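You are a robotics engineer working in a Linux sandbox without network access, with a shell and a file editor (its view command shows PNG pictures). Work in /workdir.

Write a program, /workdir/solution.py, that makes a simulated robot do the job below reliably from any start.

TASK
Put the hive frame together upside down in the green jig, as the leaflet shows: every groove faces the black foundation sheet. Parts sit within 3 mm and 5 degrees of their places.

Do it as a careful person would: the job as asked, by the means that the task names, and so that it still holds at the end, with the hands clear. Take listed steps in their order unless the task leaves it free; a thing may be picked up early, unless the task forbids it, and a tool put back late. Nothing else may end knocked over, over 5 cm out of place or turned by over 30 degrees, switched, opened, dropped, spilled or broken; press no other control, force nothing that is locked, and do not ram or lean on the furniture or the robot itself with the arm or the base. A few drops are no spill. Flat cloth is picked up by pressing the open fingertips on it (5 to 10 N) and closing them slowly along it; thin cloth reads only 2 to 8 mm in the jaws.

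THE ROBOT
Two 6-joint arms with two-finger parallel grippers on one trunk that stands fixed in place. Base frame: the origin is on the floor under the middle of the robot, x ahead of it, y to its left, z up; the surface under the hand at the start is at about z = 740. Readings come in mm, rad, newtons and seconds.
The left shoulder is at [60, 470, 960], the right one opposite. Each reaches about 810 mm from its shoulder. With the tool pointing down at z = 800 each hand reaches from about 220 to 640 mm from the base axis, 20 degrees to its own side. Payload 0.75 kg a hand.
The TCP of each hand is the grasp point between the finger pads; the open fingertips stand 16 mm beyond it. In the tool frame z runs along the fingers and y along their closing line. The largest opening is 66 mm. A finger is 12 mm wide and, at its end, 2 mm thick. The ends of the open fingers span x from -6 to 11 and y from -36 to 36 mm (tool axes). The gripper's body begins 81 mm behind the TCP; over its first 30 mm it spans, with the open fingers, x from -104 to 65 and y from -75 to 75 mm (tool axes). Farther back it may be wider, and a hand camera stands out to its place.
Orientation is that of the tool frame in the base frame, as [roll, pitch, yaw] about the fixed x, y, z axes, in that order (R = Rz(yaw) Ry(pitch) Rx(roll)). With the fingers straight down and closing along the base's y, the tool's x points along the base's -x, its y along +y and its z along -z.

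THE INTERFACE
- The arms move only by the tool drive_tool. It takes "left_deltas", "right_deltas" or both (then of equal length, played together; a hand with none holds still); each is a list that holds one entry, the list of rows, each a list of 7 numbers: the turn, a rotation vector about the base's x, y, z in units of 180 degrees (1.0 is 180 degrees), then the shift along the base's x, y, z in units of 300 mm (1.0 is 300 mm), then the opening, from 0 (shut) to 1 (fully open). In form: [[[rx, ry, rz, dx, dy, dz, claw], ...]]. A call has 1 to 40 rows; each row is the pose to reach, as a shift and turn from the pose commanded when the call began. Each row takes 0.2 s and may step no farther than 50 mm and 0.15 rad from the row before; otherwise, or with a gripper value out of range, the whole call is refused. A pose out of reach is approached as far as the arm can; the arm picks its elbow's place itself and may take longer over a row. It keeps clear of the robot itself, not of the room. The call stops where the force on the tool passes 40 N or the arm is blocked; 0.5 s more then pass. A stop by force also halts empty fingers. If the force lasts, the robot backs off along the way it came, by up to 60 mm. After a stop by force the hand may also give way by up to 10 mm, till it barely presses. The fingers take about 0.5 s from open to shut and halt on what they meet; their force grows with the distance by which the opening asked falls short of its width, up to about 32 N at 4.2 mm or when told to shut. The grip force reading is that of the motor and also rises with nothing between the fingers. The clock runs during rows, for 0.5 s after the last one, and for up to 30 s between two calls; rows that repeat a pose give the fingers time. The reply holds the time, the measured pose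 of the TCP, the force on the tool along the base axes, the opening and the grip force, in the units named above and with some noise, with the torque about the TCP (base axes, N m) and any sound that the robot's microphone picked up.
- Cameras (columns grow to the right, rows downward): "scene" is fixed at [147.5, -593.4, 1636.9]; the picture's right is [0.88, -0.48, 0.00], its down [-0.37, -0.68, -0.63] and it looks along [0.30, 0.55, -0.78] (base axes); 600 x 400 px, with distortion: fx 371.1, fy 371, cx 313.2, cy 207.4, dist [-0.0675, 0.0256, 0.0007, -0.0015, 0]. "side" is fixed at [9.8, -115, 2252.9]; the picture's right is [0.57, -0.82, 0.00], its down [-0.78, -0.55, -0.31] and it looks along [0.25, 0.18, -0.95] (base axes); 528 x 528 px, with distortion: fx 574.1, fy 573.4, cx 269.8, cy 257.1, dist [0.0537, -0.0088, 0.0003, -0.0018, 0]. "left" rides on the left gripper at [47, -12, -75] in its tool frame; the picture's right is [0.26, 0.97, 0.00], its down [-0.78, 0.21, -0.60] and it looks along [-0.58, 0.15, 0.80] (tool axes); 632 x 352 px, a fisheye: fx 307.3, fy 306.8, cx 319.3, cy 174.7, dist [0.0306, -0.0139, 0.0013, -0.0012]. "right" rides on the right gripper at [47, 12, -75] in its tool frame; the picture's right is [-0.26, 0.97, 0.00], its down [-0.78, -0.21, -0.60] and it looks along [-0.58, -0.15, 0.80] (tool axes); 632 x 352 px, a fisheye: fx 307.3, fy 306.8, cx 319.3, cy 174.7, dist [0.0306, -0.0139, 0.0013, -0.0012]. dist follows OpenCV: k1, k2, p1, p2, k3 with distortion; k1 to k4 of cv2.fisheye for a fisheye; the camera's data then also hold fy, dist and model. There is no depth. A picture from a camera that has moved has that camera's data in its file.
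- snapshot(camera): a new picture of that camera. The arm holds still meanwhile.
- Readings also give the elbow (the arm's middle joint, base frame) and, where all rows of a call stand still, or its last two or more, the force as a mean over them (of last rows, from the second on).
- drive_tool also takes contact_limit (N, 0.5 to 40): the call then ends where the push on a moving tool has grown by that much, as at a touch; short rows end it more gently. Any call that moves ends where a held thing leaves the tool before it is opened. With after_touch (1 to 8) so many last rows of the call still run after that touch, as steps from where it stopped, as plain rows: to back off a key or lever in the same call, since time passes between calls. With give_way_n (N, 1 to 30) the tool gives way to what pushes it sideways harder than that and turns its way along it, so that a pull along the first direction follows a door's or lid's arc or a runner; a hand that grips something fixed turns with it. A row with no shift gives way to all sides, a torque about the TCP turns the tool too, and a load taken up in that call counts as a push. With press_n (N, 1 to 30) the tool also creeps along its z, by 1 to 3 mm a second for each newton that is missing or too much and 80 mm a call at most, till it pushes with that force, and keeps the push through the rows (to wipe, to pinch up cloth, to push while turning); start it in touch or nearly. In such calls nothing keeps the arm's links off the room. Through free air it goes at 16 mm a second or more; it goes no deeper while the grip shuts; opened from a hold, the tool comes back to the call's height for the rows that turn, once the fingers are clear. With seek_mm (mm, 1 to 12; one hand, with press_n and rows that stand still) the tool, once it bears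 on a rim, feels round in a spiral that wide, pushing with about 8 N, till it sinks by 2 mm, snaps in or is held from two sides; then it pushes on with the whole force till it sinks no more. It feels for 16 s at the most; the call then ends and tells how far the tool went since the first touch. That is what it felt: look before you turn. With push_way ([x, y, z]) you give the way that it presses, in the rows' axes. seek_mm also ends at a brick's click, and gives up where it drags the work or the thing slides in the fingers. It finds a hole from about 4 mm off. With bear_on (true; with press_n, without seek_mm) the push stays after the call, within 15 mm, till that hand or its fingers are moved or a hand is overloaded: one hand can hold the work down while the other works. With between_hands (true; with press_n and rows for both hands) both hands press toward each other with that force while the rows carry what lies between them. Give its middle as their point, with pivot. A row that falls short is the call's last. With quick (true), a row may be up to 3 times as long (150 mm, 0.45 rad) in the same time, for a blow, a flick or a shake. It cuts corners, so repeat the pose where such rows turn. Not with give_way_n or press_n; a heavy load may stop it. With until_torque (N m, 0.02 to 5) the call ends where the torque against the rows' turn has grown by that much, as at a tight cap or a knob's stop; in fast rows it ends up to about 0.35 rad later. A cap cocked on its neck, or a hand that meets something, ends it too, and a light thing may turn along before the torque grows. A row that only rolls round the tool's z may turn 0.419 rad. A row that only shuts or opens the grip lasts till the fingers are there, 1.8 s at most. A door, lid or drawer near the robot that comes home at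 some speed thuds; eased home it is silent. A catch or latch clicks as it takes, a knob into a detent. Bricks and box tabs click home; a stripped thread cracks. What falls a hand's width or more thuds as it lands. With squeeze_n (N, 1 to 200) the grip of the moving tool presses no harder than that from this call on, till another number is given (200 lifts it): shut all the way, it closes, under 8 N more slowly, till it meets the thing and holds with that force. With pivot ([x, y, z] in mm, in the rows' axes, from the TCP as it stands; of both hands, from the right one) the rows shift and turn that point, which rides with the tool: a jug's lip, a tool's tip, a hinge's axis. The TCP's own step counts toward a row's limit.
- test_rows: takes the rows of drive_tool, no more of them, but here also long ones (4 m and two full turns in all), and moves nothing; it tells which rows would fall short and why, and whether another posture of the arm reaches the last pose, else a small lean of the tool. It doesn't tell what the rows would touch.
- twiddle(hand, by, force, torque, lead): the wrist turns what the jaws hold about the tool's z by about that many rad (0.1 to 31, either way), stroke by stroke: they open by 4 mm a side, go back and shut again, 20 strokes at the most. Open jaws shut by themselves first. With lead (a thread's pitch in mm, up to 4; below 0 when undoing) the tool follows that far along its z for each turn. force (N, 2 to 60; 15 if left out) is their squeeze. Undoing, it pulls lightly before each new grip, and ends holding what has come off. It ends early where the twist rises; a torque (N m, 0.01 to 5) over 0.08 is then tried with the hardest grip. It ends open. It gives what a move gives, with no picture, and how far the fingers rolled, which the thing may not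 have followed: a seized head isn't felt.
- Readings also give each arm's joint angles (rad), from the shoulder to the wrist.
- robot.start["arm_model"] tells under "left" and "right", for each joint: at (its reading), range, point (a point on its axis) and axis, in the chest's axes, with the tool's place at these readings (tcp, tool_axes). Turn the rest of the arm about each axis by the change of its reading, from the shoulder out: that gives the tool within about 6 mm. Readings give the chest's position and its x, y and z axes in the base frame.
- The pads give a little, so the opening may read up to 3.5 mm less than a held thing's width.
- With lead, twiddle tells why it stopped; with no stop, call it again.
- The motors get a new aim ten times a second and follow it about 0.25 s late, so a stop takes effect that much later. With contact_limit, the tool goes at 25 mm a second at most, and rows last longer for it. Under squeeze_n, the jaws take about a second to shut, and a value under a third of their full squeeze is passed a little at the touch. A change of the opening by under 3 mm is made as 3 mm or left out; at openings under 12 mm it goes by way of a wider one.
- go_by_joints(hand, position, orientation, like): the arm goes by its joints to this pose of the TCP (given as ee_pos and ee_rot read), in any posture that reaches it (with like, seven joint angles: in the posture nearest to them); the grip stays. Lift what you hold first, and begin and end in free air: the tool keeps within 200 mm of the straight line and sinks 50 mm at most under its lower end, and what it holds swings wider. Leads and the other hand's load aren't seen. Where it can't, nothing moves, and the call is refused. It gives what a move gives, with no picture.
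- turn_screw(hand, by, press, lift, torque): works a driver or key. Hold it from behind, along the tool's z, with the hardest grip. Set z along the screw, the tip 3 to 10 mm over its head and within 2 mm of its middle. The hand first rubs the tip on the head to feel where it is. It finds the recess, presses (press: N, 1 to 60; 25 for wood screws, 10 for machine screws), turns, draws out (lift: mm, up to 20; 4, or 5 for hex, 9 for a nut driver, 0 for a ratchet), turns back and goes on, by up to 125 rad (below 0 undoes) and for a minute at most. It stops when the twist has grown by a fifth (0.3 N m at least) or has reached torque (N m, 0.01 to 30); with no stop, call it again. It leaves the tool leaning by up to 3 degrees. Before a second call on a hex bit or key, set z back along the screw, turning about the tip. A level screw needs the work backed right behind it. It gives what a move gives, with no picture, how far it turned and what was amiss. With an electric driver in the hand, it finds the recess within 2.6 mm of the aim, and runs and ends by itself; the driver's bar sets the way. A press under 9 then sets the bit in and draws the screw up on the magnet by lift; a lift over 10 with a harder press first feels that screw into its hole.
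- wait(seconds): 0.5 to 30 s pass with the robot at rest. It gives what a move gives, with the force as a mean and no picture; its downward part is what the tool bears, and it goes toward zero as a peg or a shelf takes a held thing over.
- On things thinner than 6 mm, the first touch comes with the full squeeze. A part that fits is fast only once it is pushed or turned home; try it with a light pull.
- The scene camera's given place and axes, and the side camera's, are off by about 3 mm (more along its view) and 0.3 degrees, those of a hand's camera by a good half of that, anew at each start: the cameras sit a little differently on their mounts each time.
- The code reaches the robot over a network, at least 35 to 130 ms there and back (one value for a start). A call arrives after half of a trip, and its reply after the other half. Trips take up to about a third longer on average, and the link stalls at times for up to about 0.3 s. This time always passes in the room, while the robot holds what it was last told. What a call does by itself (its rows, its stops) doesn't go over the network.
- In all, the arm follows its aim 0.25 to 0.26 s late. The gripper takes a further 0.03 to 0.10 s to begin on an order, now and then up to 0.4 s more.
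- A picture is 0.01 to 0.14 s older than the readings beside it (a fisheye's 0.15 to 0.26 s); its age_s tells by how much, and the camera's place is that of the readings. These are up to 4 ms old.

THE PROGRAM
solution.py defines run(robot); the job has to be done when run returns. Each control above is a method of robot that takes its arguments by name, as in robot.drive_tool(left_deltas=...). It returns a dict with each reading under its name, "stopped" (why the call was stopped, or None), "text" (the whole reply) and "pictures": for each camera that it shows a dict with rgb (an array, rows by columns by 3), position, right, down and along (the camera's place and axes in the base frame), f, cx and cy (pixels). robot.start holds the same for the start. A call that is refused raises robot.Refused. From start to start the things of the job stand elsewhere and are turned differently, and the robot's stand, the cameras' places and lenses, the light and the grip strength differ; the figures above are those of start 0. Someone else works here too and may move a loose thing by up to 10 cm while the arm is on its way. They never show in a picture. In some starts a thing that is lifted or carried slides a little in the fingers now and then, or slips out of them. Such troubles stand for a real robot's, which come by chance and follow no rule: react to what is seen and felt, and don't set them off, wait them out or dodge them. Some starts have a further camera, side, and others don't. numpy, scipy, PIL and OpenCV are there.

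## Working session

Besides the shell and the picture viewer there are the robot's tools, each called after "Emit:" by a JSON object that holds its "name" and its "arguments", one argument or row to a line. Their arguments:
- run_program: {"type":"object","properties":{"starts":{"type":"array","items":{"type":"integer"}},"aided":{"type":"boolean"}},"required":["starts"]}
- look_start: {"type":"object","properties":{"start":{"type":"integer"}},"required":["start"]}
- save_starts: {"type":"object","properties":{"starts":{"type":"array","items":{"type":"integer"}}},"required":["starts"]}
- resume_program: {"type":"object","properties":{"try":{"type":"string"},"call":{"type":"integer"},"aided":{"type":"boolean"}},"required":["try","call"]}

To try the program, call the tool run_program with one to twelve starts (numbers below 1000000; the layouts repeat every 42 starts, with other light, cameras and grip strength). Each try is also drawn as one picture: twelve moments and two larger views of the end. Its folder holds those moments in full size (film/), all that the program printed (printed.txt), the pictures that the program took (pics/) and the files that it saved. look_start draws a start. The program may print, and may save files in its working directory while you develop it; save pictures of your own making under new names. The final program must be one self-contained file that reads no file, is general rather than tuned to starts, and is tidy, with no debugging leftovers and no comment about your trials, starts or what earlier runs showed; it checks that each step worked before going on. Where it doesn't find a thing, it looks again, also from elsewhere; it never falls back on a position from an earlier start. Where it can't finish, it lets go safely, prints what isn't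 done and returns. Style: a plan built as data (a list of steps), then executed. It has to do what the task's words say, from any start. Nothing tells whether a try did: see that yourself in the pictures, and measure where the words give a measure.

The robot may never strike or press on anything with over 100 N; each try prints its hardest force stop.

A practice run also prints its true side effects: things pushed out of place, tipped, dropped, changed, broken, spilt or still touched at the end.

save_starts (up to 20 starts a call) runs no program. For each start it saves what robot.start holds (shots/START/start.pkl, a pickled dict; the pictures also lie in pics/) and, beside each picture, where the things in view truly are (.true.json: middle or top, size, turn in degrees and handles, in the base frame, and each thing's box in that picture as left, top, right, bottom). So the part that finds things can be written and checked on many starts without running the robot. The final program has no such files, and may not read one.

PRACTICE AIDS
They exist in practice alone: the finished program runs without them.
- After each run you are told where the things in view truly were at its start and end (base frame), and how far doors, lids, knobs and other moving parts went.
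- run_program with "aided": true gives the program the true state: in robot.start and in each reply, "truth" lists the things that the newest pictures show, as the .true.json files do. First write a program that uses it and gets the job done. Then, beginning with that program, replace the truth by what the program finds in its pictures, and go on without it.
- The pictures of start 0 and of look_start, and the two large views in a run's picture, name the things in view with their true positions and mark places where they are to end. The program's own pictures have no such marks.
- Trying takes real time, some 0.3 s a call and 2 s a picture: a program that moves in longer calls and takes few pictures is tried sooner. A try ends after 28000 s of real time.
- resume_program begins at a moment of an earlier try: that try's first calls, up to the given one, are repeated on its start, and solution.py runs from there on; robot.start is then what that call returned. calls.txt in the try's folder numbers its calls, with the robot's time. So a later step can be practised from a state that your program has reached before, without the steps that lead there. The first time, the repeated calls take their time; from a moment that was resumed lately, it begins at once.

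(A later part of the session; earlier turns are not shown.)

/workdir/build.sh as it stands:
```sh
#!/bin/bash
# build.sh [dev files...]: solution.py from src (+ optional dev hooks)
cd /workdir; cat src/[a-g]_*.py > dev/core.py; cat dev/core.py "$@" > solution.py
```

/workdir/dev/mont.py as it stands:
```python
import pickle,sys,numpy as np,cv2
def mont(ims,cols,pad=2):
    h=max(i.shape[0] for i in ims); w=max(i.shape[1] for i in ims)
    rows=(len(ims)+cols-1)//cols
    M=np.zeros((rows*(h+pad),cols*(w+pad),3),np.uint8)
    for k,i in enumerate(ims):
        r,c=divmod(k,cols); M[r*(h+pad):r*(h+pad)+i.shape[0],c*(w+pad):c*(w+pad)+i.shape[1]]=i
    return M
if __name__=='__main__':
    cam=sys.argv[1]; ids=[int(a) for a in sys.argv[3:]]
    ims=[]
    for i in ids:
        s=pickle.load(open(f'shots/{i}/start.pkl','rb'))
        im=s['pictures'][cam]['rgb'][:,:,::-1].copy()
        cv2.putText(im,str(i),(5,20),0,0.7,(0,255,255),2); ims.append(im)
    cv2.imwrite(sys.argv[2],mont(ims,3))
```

```bash
cd /workdir; grep -n "along" dev/fake.py; sed -i -E 's/KINDS\[(\w+)\]\.groove\.along/SHAPES[\1].long_axis/' dev/fake.py; grep -n "long_axis" dev/fake.py
```

```text
49:            d.update(position=np.round(R[:3,3],1).tolist(),right=np.round(R[:3,0],3).tolist(),down=np.round(R[:3,1],3).tolist(),along=np.round(R[:3,2],3).tolist())
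57:                m=idx==k;loc=apply(inv(p)@T,rays[m]*dep[m,None]);g=KINDS[n].groove;ac=np.cross(np.eye(3)[g.along],g.facing)
```

```bash
cd /workdir; sed -i 's/np.eye(3)\[g.along\]/np.eye(3)[SHAPES[n].long_axis]/' dev/fake.py; export OMP_NUM_THREADS=1; (timeout 500 python dev/fake.py 3 > /tmp/f3.txt 2>&1 &) ; timeout 500 python dev/fake.py 8 > /tmp/f8.txt 2>&1; sleep 20; grep -E "Trying|Error|Traceback|together|Not done|seated" /tmp/f3.txt /tmp/f8.txt | head -40
```

```text
/tmp/f3.txt:[ 130.6 c77] seated? top bar True [-0.6  0.  -0.2] 0.7 deg
/tmp/f3.txt:[ 260.4 c138] seated? end bar A True [-0.6  0.   0. ] 0.2 deg
/tmp/f3.txt:[ 431.4 c218] seated? end bar B True [-0.7 -0.1 -0.1] 0.2 deg
/tmp/f3.txt:[ 582.4 c293] seated? sheet True [-1.2 -0.3  0. ] 0.3 deg
/tmp/f3.txt:[ 687.2 c344] seated? bottom bar True [-1.   0.   0.1] 0.3 deg
/tmp/f3.txt:[ 687.2 c344] seated? top bar True [-0.7  0.2 -0.1] 0.6 deg
/tmp/f3.txt:[ 687.2 c344] seated? end bar A True [-0.5  0.1 -0. ] 0.3 deg
/tmp/f3.txt:[ 687.2 c344] seated? end bar B True [-1.  -0.1  0.1] 0.2 deg
/tmp/f3.txt:[ 687.2 c344] seated? bottom bar True [-1.   0.   0.1] 0.3 deg
/tmp/f3.txt:The frame is together.
/tmp/f8.txt:[ 127.6 c76] seated? top bar True [ 0.  -0.1 -0.2] 0.4 deg
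/tmp/f8.txt:[ 249.4 c138] seated? end bar A True [ 0.4 -0.4  0.1] 0.4 deg
/tmp/f8.txt:[ 405.6 c218] seated? end bar B True [ 0.   0.1 -0. ] 0.3 deg
/tmp/f8.txt:[ 550.4 c292] seated? sheet True [ 0.5 -0.  -0. ] 0.2 deg
/tmp/f8.txt:[ 639.4 c343] seated? bottom bar True [ 0.7 -0.1 -0. ] 0.5 deg
/tmp/f8.txt:[ 639.4 c343] seated? top bar True [ 0.1 -0.1 -0.4] 0.1 deg
/tmp/f8.txt:[ 639.4 c343] seated? end bar A True [ 0.4 -0.3 -0. ] 0.4 deg
/tmp/f8.txt:[ 639.4 c343] seated? end bar B True [ 0.1 -0.1  0. ] 0.2 deg
/tmp/f8.txt:[ 639.4 c343] seated? bottom bar True [ 0.7 -0.1 -0. ] 0.5 deg
/tmp/f8.txt:The frame is together.
```

```bash
cd /workdir; cp -r src dev/src_v5; ./build.sh dev/hooks.py
```

```text
(no output)
```

Emit:
{"name": "run_program", "arguments": {
  "starts": [46,47,48,49,50,51,52,53,54,55,56,57]
}}

```text
start 46: the program ran to its end; ended at 1032 s after 440 calls; force stops 0; side effects: none; picture: runs/023_start46/film.png
truly, at the start (base frame, mm): frame top bar middle [571.0, -217.0, 769.0], turned -70.0 degrees; frame end bar middle [444.0, 425.0, 829.0], turned -109.0 degrees; frame end bar middle [411.0, 331.0, 829.0], turned -109.0 degrees; foundation sheet middle [489.0, 357.0, 820.0], turned -109.0 degrees; frame bottom bar middle [627.0, -197.0, 765.0], turned -70.0 degrees; bar rest middle [599.0, -207.0, 750.0], turned -70.0 degrees; frame parts rack middle [456.0, 368.0, 761.0], turned -109.0 degrees
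truly, at the end (base frame, mm): frame top bar middle [590.0, 130.0, 764.0], turned -90.0 degrees; frame end bar middle [591.0, 228.0, 835.0], turned 0.0 degrees; frame end bar middle [589.0, 32.0, 835.0], turned 180.0 degrees; foundation sheet middle [590.0, 129.0, 837.0], turned 90.0 degrees; frame bottom bar middle [590.0, 130.0, 909.0], turned -90.0 degrees; frame parts rack middle [455.0, 368.0, 761.0], turned -109.0 degrees; queen cell cup middle [560.0, -445.0, 769.0], turned -90.0 degrees; queen cell cup middle [560.0, -495.0, 769.0], turned -90.0 degrees; queen cell cup middle [620.0, -470.0, 769.0], turned -90.0 degrees; queen cell cup middle [560.0, -545.0, 769.0], turned -90.0 degrees
[638 c265] Trying to slide in the sheet: the sheet has slid too far in the left hand.
[1032 c440] The frame is together.

start 47: the program ran to its end; ended at 788 s after 351 calls; force stops 0; side effects: none; picture: runs/023_start47/film.png
truly, at the start (base frame, mm): frame top bar middle [443.0, -287.0, 769.0], turned -92.0 degrees; frame end bar middle [429.0, 266.0, 829.0], turned -60.0 degrees; frame end bar middle [478.0, 179.0, 829.0], turned -60.0 degrees; foundation sheet middle [510.0, 255.0, 820.0], turned -60.0 degrees; frame bottom bar middle [503.0, -288.0, 765.0], turned -92.0 degrees; frame parts rack middle [480.0, 238.0, 761.0], turned -60.0 degrees; bar rest middle [473.0, -287.0, 750.0], turned -92.0 degrees
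truly, at the end (base frame, mm): frame top bar middle [591.0, -20.0, 764.0], turned -90.0 degrees; frame end bar middle [591.0, 78.0, 834.0], turned 0.0 degrees; frame end bar middle [591.0, -118.0, 834.0], turned 180.0 degrees; foundation sheet middle [591.0, -20.0, 837.0], turned -90.0 degrees; frame bottom bar middle [591.0, -20.0, 909.0], turned -90.0 degrees; bar rest middle [473.0, -287.0, 750.0], turned -92.0 degrees; frame parts rack middle [479.0, 237.0, 761.0], turned -60.0 degrees
[788 c351] The frame is together.

start 48: the program ran to its end; ended at 854 s after 368 calls; force stops 0; side effects: none; picture: runs/023_start48/film.png
truly, at the start (base frame, mm): frame top bar middle [404.0, -330.0, 769.0], turned -67.0 degrees; frame end bar middle [394.0, 276.0, 829.0], turned -63.0 degrees; frame end bar middle [439.0, 187.0, 829.0], turned -63.0 degrees; foundation sheet middle [474.0, 261.0, 820.0], turned -63.0 degrees; frame bottom bar middle [459.0, -307.0, 765.0], turned -67.0 degrees; bar rest middle [431.0, -319.0, 750.0], turned -67.0 degrees; frame parts rack middle [443.0, 245.0, 761.0], turned -63.0 degrees; hive frame leaflet middle [759.0, -89.0, 873.0], turned -103.0 degrees
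truly, at the end (base frame, mm): frame top bar middle [540.0, -20.0, 764.0], turned 90.0 degrees; frame end bar middle [540.0, 78.0, 834.0], turned 0.0 degrees; frame end bar middle [541.0, -118.0, 834.0], turned -180.0 degrees; foundation sheet middle [540.0, -20.0, 837.0], turned -90.0 degrees; frame bottom bar middle [540.0, -20.0, 909.0], turned -90.0 degrees; bar rest middle [431.0, -319.0, 750.0], turned -67.0 degrees; frame parts rack middle [444.0, 245.0, 761.0], turned -63.0 degrees
[854 c368] The frame is together.

start 49: the program ran to its end; ended at 928 s after 400 calls; force stops 0; side effects: none; picture: runs/023_start49/film.png
truly, at the start (base frame, mm): frame top bar middle [509.0, -272.0, 769.0], turned -75.0 degrees; frame end bar middle [505.0, 410.0, 829.0], turned -99.0 degrees; frame end bar middle [490.0, 312.0, 829.0], turned -99.0 degrees; foundation sheet middle [562.0, 351.0, 820.0], turned -99.0 degrees; frame bottom bar middle [567.0, -256.0, 765.0], turned -75.0 degrees; bar rest middle [538.0, -264.0, 750.0], turned -75.0 degrees
truly, at the end (base frame, mm): frame top bar middle [540.0, 80.0, 764.0], turned -90.0 degrees; frame end bar middle [541.0, 179.0, 835.0], turned 0.0 degrees; frame end bar middle [539.0, -18.0, 835.0], turned 180.0 degrees; foundation sheet middle [540.0, 81.0, 837.0], turned -90.0 degrees; frame bottom bar middle [540.0, 80.0, 909.0], turned -90.0 degrees; frame parts rack middle [527.0, 357.0, 761.0], turned -99.0 degrees; queen cell cup middle [510.0, -495.0, 769.0], turned -90.0 degrees; bar rest middle [538.0, -264.0, 750.0], turned -75.0 degrees; queen cell cup middle [510.0, -545.0, 769.0], turned -90.0 degrees; queen cell cup middle [570.0, -520.0, 769.0], turned -90.0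 degrees
[928 c400] The frame is together.

start 50: the program ran to its end; ended at 779 s after 355 calls; force stops 0; side effects: none; picture: runs/023_start50/film.png
truly, at the start (base frame, mm): frame top bar middle [395.0, -277.0, 769.0], turned -95.0 degrees; frame end bar middle [444.0, 403.0, 829.0], turned -81.0 degrees; frame end bar middle [461.0, 305.0, 829.0], turned -81.0 degrees; foundation sheet middle [517.0, 364.0, 820.0], turned -81.0 degrees; frame bottom bar middle [455.0, -282.0, 765.0], turned -95.0 degrees; bar rest middle [425.0, -279.0, 750.0], turned -95.0 degrees; frame parts rack middle [482.0, 359.0, 761.0], turned -81.0 degrees; hive frame leaflet middle [740.0, 78.0, 873.0], turned -100.0 degrees
truly, at the end (base frame, mm): frame top bar middle [539.0, 30.0, 764.0], turned -90.0 degrees; frame end bar middle [539.0, 129.0, 835.0], turned 0.0 degrees; frame end bar middle [539.0, -68.0, 834.0], turned 180.0 degrees; foundation sheet middle [539.0, 31.0, 837.0], turned -90.0 degrees; frame bottom bar middle [539.0, 32.0, 909.0], turned -90.0 degrees; bar rest middle [425.0, -279.0, 750.0], turned -95.0 degrees; frame parts rack middle [480.0, 359.0, 761.0], turned -80.0 degrees; queen cell cup middle [510.0, -545.0, 769.0], turned -90.0 degrees
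[51 c26] Trying to lay in the top bar: the top bar is not where it was.
[778 c355] The frame is together.

start 51: the program ran to its end; ended at 752 s after 344 calls; force stops 0; side effects: none; picture: runs/023_start51/film.png
truly, at the start (base frame, mm): frame top bar middle [470.0, -355.0, 769.0], turned -100.0 degrees; frame end bar middle [460.0, 278.0, 829.0], turned -117.0 degrees; frame end bar middle [415.0, 189.0, 829.0], turned -117.0 degrees; foundation sheet middle [496.0, 205.0, 820.0], turned -117.0 degrees; frame bottom bar middle [529.0, -365.0, 765.0], turned -100.0 degrees; frame parts rack middle [465.0, 220.0, 761.0], turned -117.0 degrees; bar rest middle [499.0, -360.0, 750.0], turned -100.0 degrees
truly, at the end (base frame, mm): frame top bar middle [540.0, -20.0, 764.0], turned 90.0 degrees; frame end bar middle [540.0, 78.0, 835.0], turned -1.0 degrees; frame end bar middle [540.0, -118.0, 834.0], turned 180.0 degrees; foundation sheet middle [540.0, -19.0, 837.0], turned -90.0 degrees; frame bottom bar middle [540.0, -19.0, 909.0], turned 90.0 degrees; bar rest middle [499.0, -360.0, 750.0], turned -100.0 degrees; frame parts rack middle [465.0, 220.0, 761.0], turned -117.0 degrees
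[752 c344] The frame is together.

start 52: the program ran to its end; ended at 832 s after 387 calls; force stops 0; side effects: none; picture: runs/023_start52/film.png
truly, at the start (base frame, mm): frame top bar middle [442.0, -295.0, 769.0], turned -85.0 degrees; frame end bar middle [555.0, 322.0, 829.0], turned -104.0 degrees; frame end bar middle [531.0, 225.0, 829.0], turned -104.0 degrees; foundation sheet middle [606.0, 258.0, 820.0], turned -104.0 degrees; frame bottom bar middle [502.0, -289.0, 765.0], turned -85.0 degrees; bar rest middle [472.0, -292.0, 750.0], turned -85.0 degrees
truly, at the end (base frame, mm): frame top bar middle [541.0, -20.0, 764.0], turned 90.0 degrees; frame end bar middle [541.0, 78.0, 834.0], turned 0.0 degrees; frame end bar middle [541.0, -118.0, 834.0], turned 180.0 degrees; foundation sheet middle [541.0, -20.0, 837.0], turned -90.0 degrees; frame bottom bar middle [541.0, -20.0, 909.0], turned -90.0 degrees; bar rest middle [472.0, -292.0, 750.0], turned -85.0 degrees; frame parts rack middle [573.0, 266.0, 761.0], turned -104.0 degrees
[832 c387] The frame is together.

start 53: the program ran to its end; ended at 907 s after 388 calls; force stops 0; side effects: none; picture: runs/023_start53/film.png
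truly, at the start (base frame, mm): frame top bar middle [520.0, -205.0, 769.0], turned -117.0 degrees; frame end bar middle [558.0, 418.0, 829.0], turned -83.0 degrees; frame end bar middle [570.0, 319.0, 829.0], turned -83.0 degrees; foundation sheet middle [628.0, 376.0, 820.0], turned -83.0 degrees; frame bottom bar middle [573.0, -233.0, 765.0], turned -117.0 degrees; bar rest middle [546.0, -219.0, 750.0], turned -117.0 degrees
truly, at the end (base frame, mm): frame top bar middle [540.0, 80.0, 764.0], turned -90.0 degrees; frame end bar middle [540.0, 178.0, 835.0], turned 0.0 degrees; frame end bar middle [540.0, -18.0, 835.0], turned 180.0 degrees; foundation sheet middle [540.0, 79.0, 837.0], turned -90.0 degrees; frame bottom bar middle [540.0, 79.0, 909.0], turned -90.0 degrees; queen cell cup middle [510.0, -495.0, 769.0], turned -90.0 degrees; frame parts rack middle [594.0, 372.0, 761.0], turned -83.0 degrees; queen cell cup middle [510.0, -545.0, 769.0], turned -90.0 degrees; bar rest middle [546.0, -219.0, 750.0], turned -117.0 degrees; queen cell cup middle [570.0, -520.0, 769.0], turned -90.0 degrees
[907 c388] The frame is together.

start 54: the program ran to its end; ended at 798 s after 368 calls; force stops 0; side effects: none; picture: runs/023_start54/film.png
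truly, at the start (base frame, mm): frame top bar middle [593.0, -262.0, 769.0], turned -91.0 degrees; frame end bar middle [583.0, 397.0, 829.0], turned -111.0 degrees; frame end bar middle [547.0, 304.0, 829.0], turned -111.0 degrees; foundation sheet middle [626.0, 327.0, 820.0], turned -111.0 degrees; frame bottom bar middle [653.0, -263.0, 765.0], turned -91.0 degrees; bar rest middle [623.0, -262.0, 750.0], turned -91.0 degrees
truly, at the end (base frame, mm): frame top bar middle [540.0, 30.0, 764.0], turned -90.0 degrees; frame end bar middle [540.0, 128.0, 835.0], turned 0.0 degrees; frame end bar middle [540.0, -68.0, 835.0], turned -179.0 degrees; foundation sheet middle [540.0, 29.0, 837.0], turned 90.0 degrees; frame bottom bar middle [540.0, 31.0, 909.0], turned -90.0 degrees; queen cell cup middle [510.0, -545.0, 769.0], turned -90.0 degrees; frame parts rack middle [593.0, 339.0, 761.0], turned -111.0 degrees
[798 c368] The frame is together.

start 55: the program ran to its end; ended at 892 s after 368 calls; force stops 0; side effects: none; picture: runs/023_start55/film.png
truly, at the start (base frame, mm): frame top bar middle [521.0, -361.0, 769.0], turned -58.0 degrees; frame end bar middle [499.0, 246.0, 829.0], turned -85.0 degrees; frame end bar middle [507.0, 146.0, 829.0], turned -85.0 degrees; foundation sheet middle [567.0, 201.0, 820.0], turned -85.0 degrees; frame bottom bar middle [572.0, -329.0, 765.0], turned -58.0 degrees
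truly, at the end (base frame, mm): frame top bar middle [541.0, -70.0, 764.0], turned -90.0 degrees; frame end bar middle [541.0, 28.0, 834.0], turned 0.0 degrees; frame end bar middle [540.0, -168.0, 834.0], turned -180.0 degrees; foundation sheet middle [541.0, -69.0, 837.0], turned -90.0 degrees; frame bottom bar middle [540.0, -69.0, 909.0], turned 90.0 degrees; bar rest middle [547.0, -345.0, 750.0], turned -58.0 degrees; frame parts rack middle [533.0, 199.0, 761.0], turned -86.0 degrees
[892 c368] The frame is together.

start 56: the program ran to its end; ended at 858 s after 414 calls; force stops 0; side effects: none; picture: runs/023_start56/film.png
truly, at the start (base frame, mm): frame top bar middle [507.0, -249.0, 769.0], turned -112.0 degrees; frame end bar middle [458.0, 340.0, 829.0], turned -61.0 degrees; frame end bar middle [506.0, 252.0, 829.0], turned -61.0 degrees; foundation sheet middle [539.0, 328.0, 820.0], turned -61.0 degrees; frame bottom bar middle [563.0, -272.0, 765.0], turned -112.0 degrees; bar rest middle [535.0, -261.0, 750.0], turned -112.0 degrees
truly, at the end (base frame, mm): frame top bar middle [540.0, 30.0, 764.0], turned -90.0 degrees; frame end bar middle [540.0, 128.0, 834.0], turned 0.0 degrees; frame end bar middle [540.0, -68.0, 834.0], turned -180.0 degrees; foundation sheet middle [539.0, 29.0, 837.0], turned -90.0 degrees; frame bottom bar middle [540.0, 30.0, 909.0], turned -90.0 degrees; frame parts rack middle [511.0, 312.0, 761.0], turned -61.0 degrees; bar rest middle [535.0, -261.0, 750.0], turned -112.0 degrees; queen cell cup middle [510.0, -545.0, 769.0], turned -90.0 degrees
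[175 c81] Trying to lay in the top bar: the top bar is not in its seat.
[858 c414] The frame is together.

start 57: the program ran to its end; ended at 784 s after 363 calls; force stops 0; side effects: none; picture: runs/023_start57/film.png
truly, at the start (base frame, mm): frame top bar middle [491.0, -287.0, 769.0], turned -92.0 degrees; frame end bar middle [496.0, 354.0, 829.0], turned -65.0 degrees; frame end bar middle [538.0, 264.0, 829.0], turned -65.0 degrees; foundation sheet middle [576.0, 336.0, 820.0], turned -65.0 degrees; frame bottom bar middle [551.0, -289.0, 765.0], turned -92.0 degrees; bar rest middle [521.0, -288.0, 750.0], turned -92.0 degrees
truly, at the end (base frame, mm): frame top bar middle [540.0, 30.0, 764.0], turned -90.0 degrees; frame end bar middle [539.0, 128.0, 835.0], turned 0.0 degrees; frame end bar middle [540.0, -68.0, 834.0], turned 179.0 degrees; foundation sheet middle [540.0, 29.0, 837.0], turned -90.0 degrees; frame bottom bar middle [540.0, 30.0, 909.0], turned -90.0 degrees; frame parts rack middle [544.0, 322.0, 761.0], turned -65.0 degrees; bar rest middle [521.0, -288.0, 750.0], turned -92.0 degrees; queen cell cup middle [510.0, -545.0, 769.0], turned -90.0 degrees
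[784 c363] The frame is together.
```

```bash
cd /workdir; sed -n 1,60p runs/023_start50/trace.txt | cut -c1-220; echo; sed -n 30,110p runs/023_start56/trace.txt | cut -c1-260 | grep -v "jig:"
```

```text
[  10.1 c8] find_group jig dict_values
[  10.1 c8]   find_group -> True (0.3s cpu)
[  10.1 c8]   #2 scene jig: True n87 m0.76 f0.81 s0 moved [-0.  -7.4  5. ] g1.0
[  10.1 c8]   #3 side jig: True n275 m0.85 f0.92 s0 moved [-2.6 -3.2  2.3] g1.0
[  10.1 c8]   #0 left jig: True n455 m0.82 f0.89 s6 moved [-5.5 13.4  1.1] g1.0
[  10.1 c8]   #1 right jig: True n549 m0.80 f0.85 s2 moved [-0.9  3.8 -2.4] g1.0
[  10.1 c9]   #4 left jig: True n464 m0.60 f0.88 s13 moved [ 0.5  1.  -0.7] g1.0
[  14.9 c11]   #5 left jig: True n322 m0.78 f0.85 s6 moved [6.9 4.7 0.7] g1.0
[  19.9 c13]   #6 left jig: True n241 m0.73 f0.84 s2 moved [-4.1 -8.3 -4.4] g1.0
[  19.9 c14]   #7 right jig: True n542 m0.85 f0.88 s1 moved [ 0.   0.2 -0.1] g1.0
[  24.6 c16]   #8 right jig: None n351 m0.61 f0.69 s0 moved [0. 0. 0.] g1.0
[  29.0 c18]   #9 right jig: None n125 m0.58 f0.65 s1 moved [0. 0. 0.] g1.0
[  29.0 c20] find_group leaflet list
[  29.0 c20]   find_group -> True (1.0s cpu)
[  29.0 c20] find_group rest list
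[  29.0 c20]   find_group -> True (0.6s cpu)
[  29.0 c20] find_group rack list
[  29.0 c20]   find_group -> True (1.1s cpu)
[  29.0 c20]   #10 scene jig: True n192 m0.82 f0.85 s1 moved [-0.7  0.2 -0.7] g1.0
[  29.0 c20]   #10 scene leaflet: True n70 m0.98 f1.00 s0 moved [ 1.4 -4.7  5.2] g1.0
[  29.0 c20]   #11 side jig: True n324 m0.84 f0.90 s0 moved [-0.   0.   0.3] g1.0
[  29.0 c20]   #11 side leaflet: True n84 m1.00 f1.00 s2 moved [-3.6 -1.9  0.9] g1.0
[  29.0 c20] locate top bar
[  29.0 c20]   inspect right top bar
[  35.8 c22]       #12 right jig: True n46 m0.99 f0.99 s1 moved [-2.3 -2.3 -1.4] g1.0
[  35.8 c22]       #12 right top bar: True n219 m0.54 f0.78 s2 | n219 m0.54 f0.78 s1 | n319 m0.58 f0.76 s1 moved [-7.1  3.5  0.7] g1.0
[  35.8 c22]       #12 right rest: None n24 m0.33 f0.35 s0 | n24 m0.33 f0.37 s0 | n25 m0.32 f0.40 s0 moved [0. 0. 0.] g1.0
[  35.8 c22]       #12 right bottom bar: True n67 m0.54 f0.81 s1 | n66 m0.45 f0.81 s1 | n68 m0.51 f0.81 s0 moved [ 4.9  2.1 -1. ] g1.0
[  40.7 c24]       #13 right jig: True n44 m0.91 f0.94 s2 moved [-0.8 -3.9 -0.9] g1.0
[  40.7 c24]       #13 right top bar: True n210 m0.60 f0.79 s2 | n209 m0.54 f0.75 s4 | n227 m0.80 f0.98 s2 moved [0.9 9.1 5.6] g2.0
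[  40.7 c24]       #13 right rest: None n162 m0.56 f0.57 s1 | n163 m0.56 f0.56 s1 | n233 m0.67 f0.68 s1 moved [0. 0. 0.] g1.0
[  40.7 c24]       #13 right bottom bar: True n146 m0.60 f0.98 s1 | n151 m0.59 f0.98 s1 | n146 m0.60 f0.98 s1 moved [ 0.8 -0.4 -0.5] g1.0
[  40.7 c24]     inspect -> True (1.8s cpu)
[  40.7 c24] choose_grasp top bar
[  40.7 c24]   choose_grasp -> (right, G(p=[21. -0. 17.] z=[-0.8  0.  -0.6] x=[-0.6  0.   0.8] w=27.0 c=0.20)) (5.3s cpu)
[  40.7 c24] close_in right top bar G(p=[21. -0. 17.] z=[-0.8  0.  -0.6] x=[-0.6  0.   0.8] w=27.0 c=0.20) 0.0
[  51.1 c26]     #14 right top bar: False n160 m0.33 f0.64 s13 | n155 m0.34 f0.66 s3 | n156 m0.35 f0.63 s1 moved [0. 0. 0.] g2.0
[  51.1 c26]     #14 right rest: None n79 m0.35 f0.46 s0 | n79 m0.35 f0.46 s0 | n78 m0.33 f0.45 s0 moved [0. 0. 0.] g1.0
[  51.1 c26]     #14 right bottom bar: True n34 m0.97 f0.74 s2 moved [-1.5  0.6  1. ] g1.4
Trying to lay in the top bar: the top bar is not where it was.
[  51.1 c26] locate top bar
[  51.1 c26]   inspect right top bar
[  54.9 c28]       #15 right top bar: True n231 m0.90 f0.99 s5 moved [-0.5 -1.3 -0.4] g3.0
[  54.9 c28]       #15 right rest: True n45 m0.44 f0.86 s1 | n46 m0.41 f0.84 s1 | n44 m0.91 f0.93 s1 moved [ 3.8  0.  -1.6] g1.0
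[  54.9 c28]       #15 right bottom bar: True n93 m0.99 f1.00 s0 moved [-0.1  0.1 -0. ] g1.8
[  54.9 c28]     inspect -> True (0.5s cpu)
[  54.9 c28] choose_grasp top bar
[  54.9 c28]   choose_grasp -> (right, G(p=[21. -0. 17.] z=[-0.8  0.  -0.6] x=[-0.6  0.   0.8] w=27.0 c=0.20)) (5.3s cpu)
[  54.9 c28] close_in right top bar G(p=[21. -0. 17.] z=[-0.8  0.  -0.6] x=[-0.6  0.   0.8] w=27.0 c=0.20) 0.0
[  63.6 c30]     #16 right top bar: True n206 m0.98 f0.84 s1 moved [ 0.   1.1 -0.3] g4.0
[  63.6 c30]     #16 right rest: None n97 m0.36 f0.44 s1 | n96 m0.35 f0.45 s0 | n98 m0.34 f0.46 s0 moved [0. 0. 0.] g1.0
[  63.6 c30]     #16 right bottom bar: True n32 m0.81 f1.00 s0 moved [-0.  0.  0.] g2.2
[  79.7 c39]   creep right True q3 2.21 turn [ 0.3  0.3 -0.3] (-3.4 -33.5 28) (-3.2 -29.4 25) (-3.7 -23.9 21) (-3.6 -20.2 17) (-1.4 -14.6 12) (-0.7 -10.4 8) (0.5 -5.1 5) (-0.1 -1.0 0)
[  79.7 c39]   grip right top bar 27.0 0.0
[  81.2 c40]     grip -> True (0.0s cpu)
[  83.2 c42]   #17 right rest: None n35 m0.00 f0.45 s1 | n35 m0.00 f0.48 s0 | n58 m0.12 f0.41 s7 moved [0. 0. 0.] g1.0
[  83.2 c42]   #17 right bottom bar: True n38 m0.82 f1.00 s2 moved [ 2.3 -0.4 -0.4] g2.6
[  83.2 c42] lift_clear right top bar
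[  83.2 c42]   inspect left top bar
[  91.8 c44]       #18 left jig: True n14 m1.00 f1.00 s1 moved [-1.   1.5 -1.3] g1.0

[  59.2 c25] choose_grasp top bar
[  59.2 c25]   choose_grasp -> (right, G(p=[36. -0. 17.] z=[-0.8  0.  -0.6] x=[-0.6  0.   0.8] w=27.0 c=0.35)) (5.5s cpu)
[  59.2 c25] close_in right top bar G(p=[36. -0. 17.] z=[-0.8  0.  -0.6] x=[-0.6  0.   0.8] w=27.0 c=0.35) 0.0
[  75.8 c28]     #13 right top bar: True n136 m1.00 f1.00 s1 moved [-0.1  0.4  0.8] g3.0
[  75.8 c28]     #13 right rest: True n96 m0.79 f0.96 s0 moved [0.1 0.  0.1] g1.0
[  75.8 c28]     #13 right bottom bar: True n36 m0.97 f1.00 s1 moved [-0.   0.1  0.7] g2.6
[  93.1 c38]   creep right True q3 1.95 turn [ 0.3 -0.1  0.1] (-12.5 -30.8 29) (-10.6 -26.6 24) (-9.5 -22.5 20) (-8.2 -17.7 17) (-6.4 -14.8 13) (-4.1 -10.9 9) (-2.3 -6.4 6) (-0.9 -1.6 1) (-0.2 1.0 1)
[  93.1 c38]   grip right top bar 27.0 0.0
[  94.7 c39]     grip -> True (0.0s cpu)
[  96.8 c41]   #14 right rest: True n32 m0.78 f0.88 s3 moved [ 0.6  2.8 -0.5] g1.0
[  96.8 c41]   #14 right bottom bar: True n49 m1.00 f1.00 s0 moved [0.1 0.  0.1] g3.4
[  96.8 c41] lift_clear right top bar
[  96.8 c41]   inspect left top bar
[ 104.8 c43]       #15 left top bar: True n162 m0.90 f0.98 s2 moved [ 0.2 -1.9  0.4] g3.7
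[ 104.8 c43]     inspect -> True (0.4s cpu)
[ 104.8 c43] choose_hand_over right top bar 1.7
[ 104.8 c43]   choose_hand_over -> None (0.0s cpu)
[ 104.8 c43] put right top bar Way(c=1.70 s=1 roll=0.00 drop=34)
[ 104.8 c43]   park left
[ 114.2 c46]   watch left top bar 0.5 4
[ 117.8 c48]       #17 left top bar: True n139 m0.81 f0.88 s0 moved [ 1.1  0.6 -0.4] g4.7
[ 123.0 c50]       #18 left top bar: True n127 m0.96 f1.00 s2 moved [-0.5  0.5 -0.5] g5.7
[ 125.9 c52]       #19 left top bar: True n138 m0.99 f1.00 s1 moved [-0.   0.2 -0.3] g6.7
[ 130.2 c54]       #20 left top bar: True n137 m0.91 f1.00 s0 moved [-0.  -0.1 -0.1] g7.7
[ 130.2 c54]     watch -> True (2.9s cpu)
[ 130.2 c54]   lower right top bar Way(c=1.65 s=0 roll=0.00 drop=34)
[ 141.5 c60]     creep right True q3 0.79 turn [ 0.1 -0.2  0.1] (-0.6 -1.0 21) (0.4 0.7 19) (0.7 0.0 14) (0.0 -0.3 8) (-0.5 0.5 3) (0.2 0.4 -0)
[ 141.5 c62]       #22 left top bar: True n123 m0.95 f1.00 s3 moved [-0.  -0.5 -0.1] g8.7
[ 155.8 c70]     creep right True q3 0.81 turn [-0.  -0.2  0. ] (-0.6 -0.6 24) (1.2 0.5 19) (-0.4 -0.1 15) (1.0 1.8 11) (-0.8 -1.6 1) (0.6 -0.3 1) (0.6 0.7 1) (-1.1 -1.0 -2)
[ 155.8 c71]     watch left top bar 1.0 2
[ 160.3 c73]         #24 left top bar: True n95 m0.95 f1.00 s14 moved [-2.6 -0.1  3. ] g9.7
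[ 160.3 c73]       watch -> True (0.7s cpu)
[ 160.3 c73]     height top bar
[ 160.3 c73]       height -> 32.4 (0.0s cpu)
[ 160.3 c73]     lower -> True (1.0s cpu)
[ 160.3 c73]   height top bar
[ 160.3 c73]     height -> 32.4 (0.0s cpu)
[ 160.3 c73]   let_go right 26.9
[ 164.4 c76]     #25 right top bar: True n133 m0.78 f0.97 s2 moved [-1.6 -1.6 -7.7] g10.7
[ 164.4 c76]   watch left top bar 0.5 3
[ 164.4 c77]       #26 left top bar: True n156 m0.89 f1.00 s2 moved [-0.5 -0.2  0.7] g11.7
[ 170.2 c79]       #27 left top bar: True n62 m0.64 f0.94 s0 | n62 m0.57 f0.94 s0 | n64 m0.82 f1.00 s2 moved [12.5  2.5 -2.8] g11.7
[ 175.3 c81]       #28 left top bar: True n145 m0.99 f1.00 s0 moved [ 0.1  0.5 -0.5] g12.7
[ 175.3 c81]     watch -> True (2.0s cpu)
[ 175.3 c81] seated? top bar False [  0.4 -13.    8.1] 3.3 deg
Trying to lay in the top bar: the top bar is not in its seat.
[ 175.3 c81] locate top bar
[ 175.3 c81]   inspect left top bar
[ 177.8 c83]       #29 left top bar: True n178 m0.97 f1.00 s2 moved [ 0.   0.1 -0.2] g13.7
[ 177.8 c83]     inspect -> True (0.4s cpu)
[ 177.8 c83] seated? top bar False [  0.4 -13.    8.2] 3.4 deg
[ 177.8 c83] choose_grasp top bar
[ 177.8 c83]   choose_grasp -> (left, G(p=[33. -0. 20.] z=[-0.3  0.  -0.9] x=[ 0.9  0.  -0.3] w=27.0 c=0.35)) (5.5s cpu)
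[ 177.8 c83] close_in left top bar G(p=[33. -0. 20.] z=[-0.3  0.  -0.9] x=[ 0.9  0.  -0.3] w=27.0 c=0.35) 0.0
[ 185.9 c85]     #30 left top bar: True n139 m0.99 f1.00 s0 moved [ 0.   0.1 -0.1] g14.7
[ 208.9 c96]   creep left True q3 0.74 turn [-0.3 -0.4 -0. ] (1.4 18.4 45) (-1.7 17.3 39) (0.0 13.5 37) (1.2 12.7 33) (-0.2 10.1 27) (0.6 8.9 21) (0.4 6.7 15) (0.2 4.5 9) (0.3 2.3 6) (-0.5 0.5 0)
[ 208.9 c96]   grip left top bar 27.0 0.0
[ 210.5 c97]     grip -> True (0.0s cpu)
[ 213.2 c99] lift_clear left top bar
[ 213.2 c99]   inspect right top bar
[ 218.1 c102]       #32 right top bar: True n148 m0.94 f1.00 s1 moved [0.  0.4 1.7] g15.7
[ 218.1 c102]     inspect -> True (0.4s cpu)
[ 218.1 c102] choose_hand_over left top bar 0.8
```

```bash
cd /workdir; awk '/locate sheet/,/locate bottom/' runs/023_start46/trace.txt | cut -c1-230 | grep -vE "jig:|top bar:|end bar .:|rack:"
```

```text
[ 555.4 c233] locate sheet
[ 555.4 c233]   inspect left sheet
[ 562.2 c236]       #66 left sheet: True n134 m0.94 f0.90 s1 moved [-0.5  0.8  0.2] g1.0
[ 562.2 c236]     inspect -> True (0.6s cpu)
[ 562.2 c236] choose_grasp sheet
[ 562.2 c236]   choose_grasp -> (left, G(p=[ 47.  -0. 129.] z=[-0.9  0.  -0.5] x=[-0.5  0.   0.9] w=3.0 c=0.59)) (3.3s cpu)
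[ 562.2 c236] close_in left sheet G(p=[ 47.  -0. 129.] z=[-0.9  0.  -0.5] x=[-0.5  0.   0.9] w=3.0 c=0.59) 0.0
[ 568.7 c238]     #67 left sheet: True n159 m0.66 f0.74 s0 moved [-0.1 -0.1  0. ] g1.0
[ 587.5 c248]   creep left True q3 1.46 turn [-0.  -0.1  0.3] (-13.5 -36.2 21) (-11.8 -30.8 19) (-9.6 -26.1 16) (-7.4 -21.9 14) (-6.0 -18.3 12) (-4.9 -12.4 8) (-2.1 -8.0 5) (-1.3 -2.9 2) (-1.0 -0.6 0)
[ 587.5 c248]   grip left sheet 3.0 0.0
[ 589.4 c249]     grip -> True (0.0s cpu)
[ 591.8 c251] lift_clear left sheet
[ 591.8 c251]   inspect right sheet
[ 605.8 c254]       #69 right sheet: True n151 m1.00 f1.00 s0 moved [-0.5 -0.5  0.2] g1.0
[ 605.8 c254]     inspect -> True (1.9s cpu)
[ 605.8 c254] choose_hand_over left sheet 1.6
[ 605.8 c254]   choose_hand_over -> None (0.0s cpu)
[ 605.8 c254] put left sheet Way(c=1.64 s=0 roll=0.00 drop=24)
[ 618.5 c257]   watch right sheet 0.5 4
[ 622.5 c259]       #71 right sheet: True n143 m0.97 f1.00 s13 moved [ 1.6  3.1 -0.7] g1.0
[ 627.1 c261]       #72 right sheet: True n176 m0.88 f0.95 s5 moved [-0.4  1.5 -0.4] g1.0
[ 630.2 c263]       #73 right sheet: True n140 m0.99 f1.00 s2 moved [0.3 0.1 0.5] g1.0
[ 638.4 c265]       #74 right sheet: True n199 m0.99 f1.00 s1 moved [-0.2 -0.   0.1] g1.0
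[ 638.4 c265]     watch -> True (4.2s cpu)
Trying to slide in the sheet: the sheet has slid too far in the left hand.
[ 638.4 c265] lift_clear left sheet
[ 638.4 c265]   inspect right sheet
[ 640.9 c267]       #75 right sheet: True n224 m0.99 f1.00 s0 moved [ 0.1 -0.1  0.1] g1.0
[ 640.9 c267]     inspect -> True (0.4s cpu)
[ 640.9 c267] choose_hand_over left sheet inf
[ 640.9 c267]   choose_hand_over -> (G(p=[-1. -0. 11.] z=[0.5 0.  0.9] x=[ 0.9  0.  -0.5] w=3.0 c=0.39), T[ 482.3 -130.2  998.1]) (2.3s cpu)
[ 640.9 c267] hand_over left sheet G(p=[-1. -0. 11.] z=[0.5 0.  0.9] x=[ 0.9  0.  -0.5] w=3.0 c=0.39) T[ 482.3 -130.2  998.1]
[ 653.9 c269]   inspect right sheet
[ 657.2 c271]       #76 right sheet: True n233 m0.96 f0.95 s9 moved [-2.8 -2.8  1.5] g1.0
[ 657.2 c271]     inspect -> True (0.5s cpu)
[ 657.2 c271]   close_in right sheet G(p=[-1. -0. 11.] z=[0.5 0.  0.9] x=[ 0.9  0.  -0.5] w=3.0 c=0.39)
[ 661.8 c273]       #77 right sheet: True n138 m0.92 f1.00 s0 moved [-0.5  0.  -0. ] g1.0
[ 680.1 c283]     creep right True q3 1.31 turn [ 0.1 -0.2 -0.1] (12.9 -38.9 14) (10.7 -34.1 15) (8.7 -28.7 15) (7.9 -23.7 9) (6.3 -17.9 9) (4.6 -13.8 7) (3.6 -8.5 2) (0.9 -3.4 2) (0.5 0.1 1)
[ 680.1 c283]     grip right sheet 3.0 0
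[ 681.7 c284]       grip -> True (0.0s cpu)
[ 681.7 c284]   let_go left 2.6
[ 685.8 c286] choose_hand_over right sheet inf
[ 685.8 c286]   choose_hand_over -> (G(p=[ 47.  -0. 129.] z=[-0.9  0.  -0.3] x=[-0.3  0.   0.9] w=3.0 c=2.08), T[419.7 -30.9 968.1]) (1.8s cpu)
[ 685.8 c286] hand_over right sheet G(p=[ 47.  -0. 129.] z=[-0.9  0.  -0.3] x=[-0.3  0.   0.9] w=3.0 c=2.08) T[419.7 -30.9 968.1]
[ 685.8 c286]   park left
[ 695.9 c288]   inspect left sheet
[ 701.3 c291]       #78 left sheet: True n199 m0.87 f0.83 s1 moved [ 1.3 -1.5  0.5] g1.0
[ 701.3 c291]     inspect -> True (0.4s cpu)
[ 701.3 c291]   close_in left sheet G(p=[ 47.  -0. 129.] z=[-0.9  0.  -0.3] x=[-0.3  0.   0.9] w=3.0 c=2.08)
[ 707.1 c293]       #79 left sheet: True n178 m0.76 f0.81 s0 moved [-0.6 -0.1 -0. ] g1.0
[ 725.6 c303]     creep left True q3 1.73 turn [ 0.1  0.2 -0.1] (20.0 40.9 -0) (17.0 36.1 -0) (15.3 29.8 1) (11.8 24.2 1) (9.0 19.3 1) (6.8 14.1 1) (4.7 9.1 1) (2.0 4.0 0) (0.2 0.4 0)
[ 725.6 c303]     grip left sheet 3.0 0
[ 727.3 c304]       grip -> True (0.0s cpu)
[ 727.3 c304]   let_go right 2.6
[ 731.3 c306] choose_hand_over left sheet 1.5
[ 731.3 c306]   choose_hand_over -> None (0.0s cpu)
[ 731.3 c306] put left sheet Way(c=1.48 s=0 roll=0.00 drop=36)
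[ 739.4 c308]   watch right sheet 0.5 4
[ 747.0 c311]       #81 right sheet: True n166 m0.97 f1.00 s1 moved [-1.4 -0.9  1.7] g1.0
[ 752.7 c313]       #82 right sheet: None n122 m0.50 f0.60 s0 moved [0. 0. 0.] g1.0
[ 756.1 c315]       #83 right sheet: None n134 m0.60 f0.62 s0 | n134 m0.57 f0.63 s0 | n143 m0.39 f0.58 s2 | n147 m0.35 f0.60 s1 moved [0. 0. 0.] g1.0
[ 760.1 c317]       #84 right sheet: True n107 m0.60 f0.74 s0 moved [-0.  0.  0.] g1.0
[ 760.1 c317]     watch -> True (3.9s cpu)
[ 760.1 c317]   lower left sheet Way(c=1.50 s=0 roll=0.00 drop=36)
[ 767.9 c321]     creep left True q3 0.80 turn [ 0.3 -0.2  0.2] (1.1 1.6 16) (0.9 0.8 11) (-0.1 -0.6 6) (-0.5 -0.3 0)
[ 767.9 c323]       #86 right sheet: True n140 m0.70 f0.80 s0 moved [ 0.2 -0.1  0.1] g1.0
[ 812.2 c345]     creep left True q3 1.00 turn [ 0.2 -0.  -0.1] (-0.2 -0.0 68) (1.0 -0.6 64) (-0.0 0.6 58) (-0.5 -0.5 50) (-0.7 -0.3 43) (-0.4 -0.1 37) (0.4 -0.1 32) (-0.2 0.1 26) (0.7 -0.2 21) (-0.2 0.3 16) (-0.4 0.1 8) (-0.9 0.1
[ 812.2 c346]     watch right sheet 1.0 2
[ 819.5 c348]         #88 right sheet: True n56 m0.89 f0.98 s0 moved [-0.1  0.3 -0.1] g1.0
[ 827.0 c350]         #89 right sheet: None n114 m0.52 f0.58 s0 | n100 m0.44 f0.56 s0 | n115 m0.51 f0.58 s0 | n106 m0.46 f0.55 s0 moved [0. 0. 0.] g1.0
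[ 827.0 c350]       watch -> True (2.1s cpu)
[ 827.0 c350]     height sheet
[ 827.0 c350]       height -> 35.0 (0.0s cpu)
[ 827.0 c350]     lower -> True (2.7s cpu)
[ 827.0 c350]   height sheet
[ 827.0 c350]     height -> 35.0 (0.0s cpu)
[ 827.0 c350]   let_go left 2.6
[ 831.4 c353]     #90 left sheet: True n53 m0.85 f0.83 s0 moved [ 0.7 -1.2 -2. ] g1.0
[ 831.4 c353]   watch right sheet 0.5 3
[ 831.4 c354]       #91 right sheet: None n108 m0.47 f0.40 s0 moved [0. 0. 0.] g1.0
[ 843.8 c357]       #92 right sheet: True n51 m0.73 f0.73 s0 moved [0.4 1.9 1.4] g1.0
[ 850.6 c359]       #93 right sheet: True n57 m1.00 f1.00 s1 moved [-0.4 -0.4 -0. ] g1.0
[ 850.6 c359]     watch -> True (2.7s cpu)
[ 850.6 c359] seated? sheet True [-0.1 -1.1 -0.4] 0.5 deg
[ 850.6 c359] locate bottom bar
```

```bash
cd /workdir; python dev/ov.py 23_50 a.png 1.5 2 12 13 14 16 17 8
```

```text
(no output)
```

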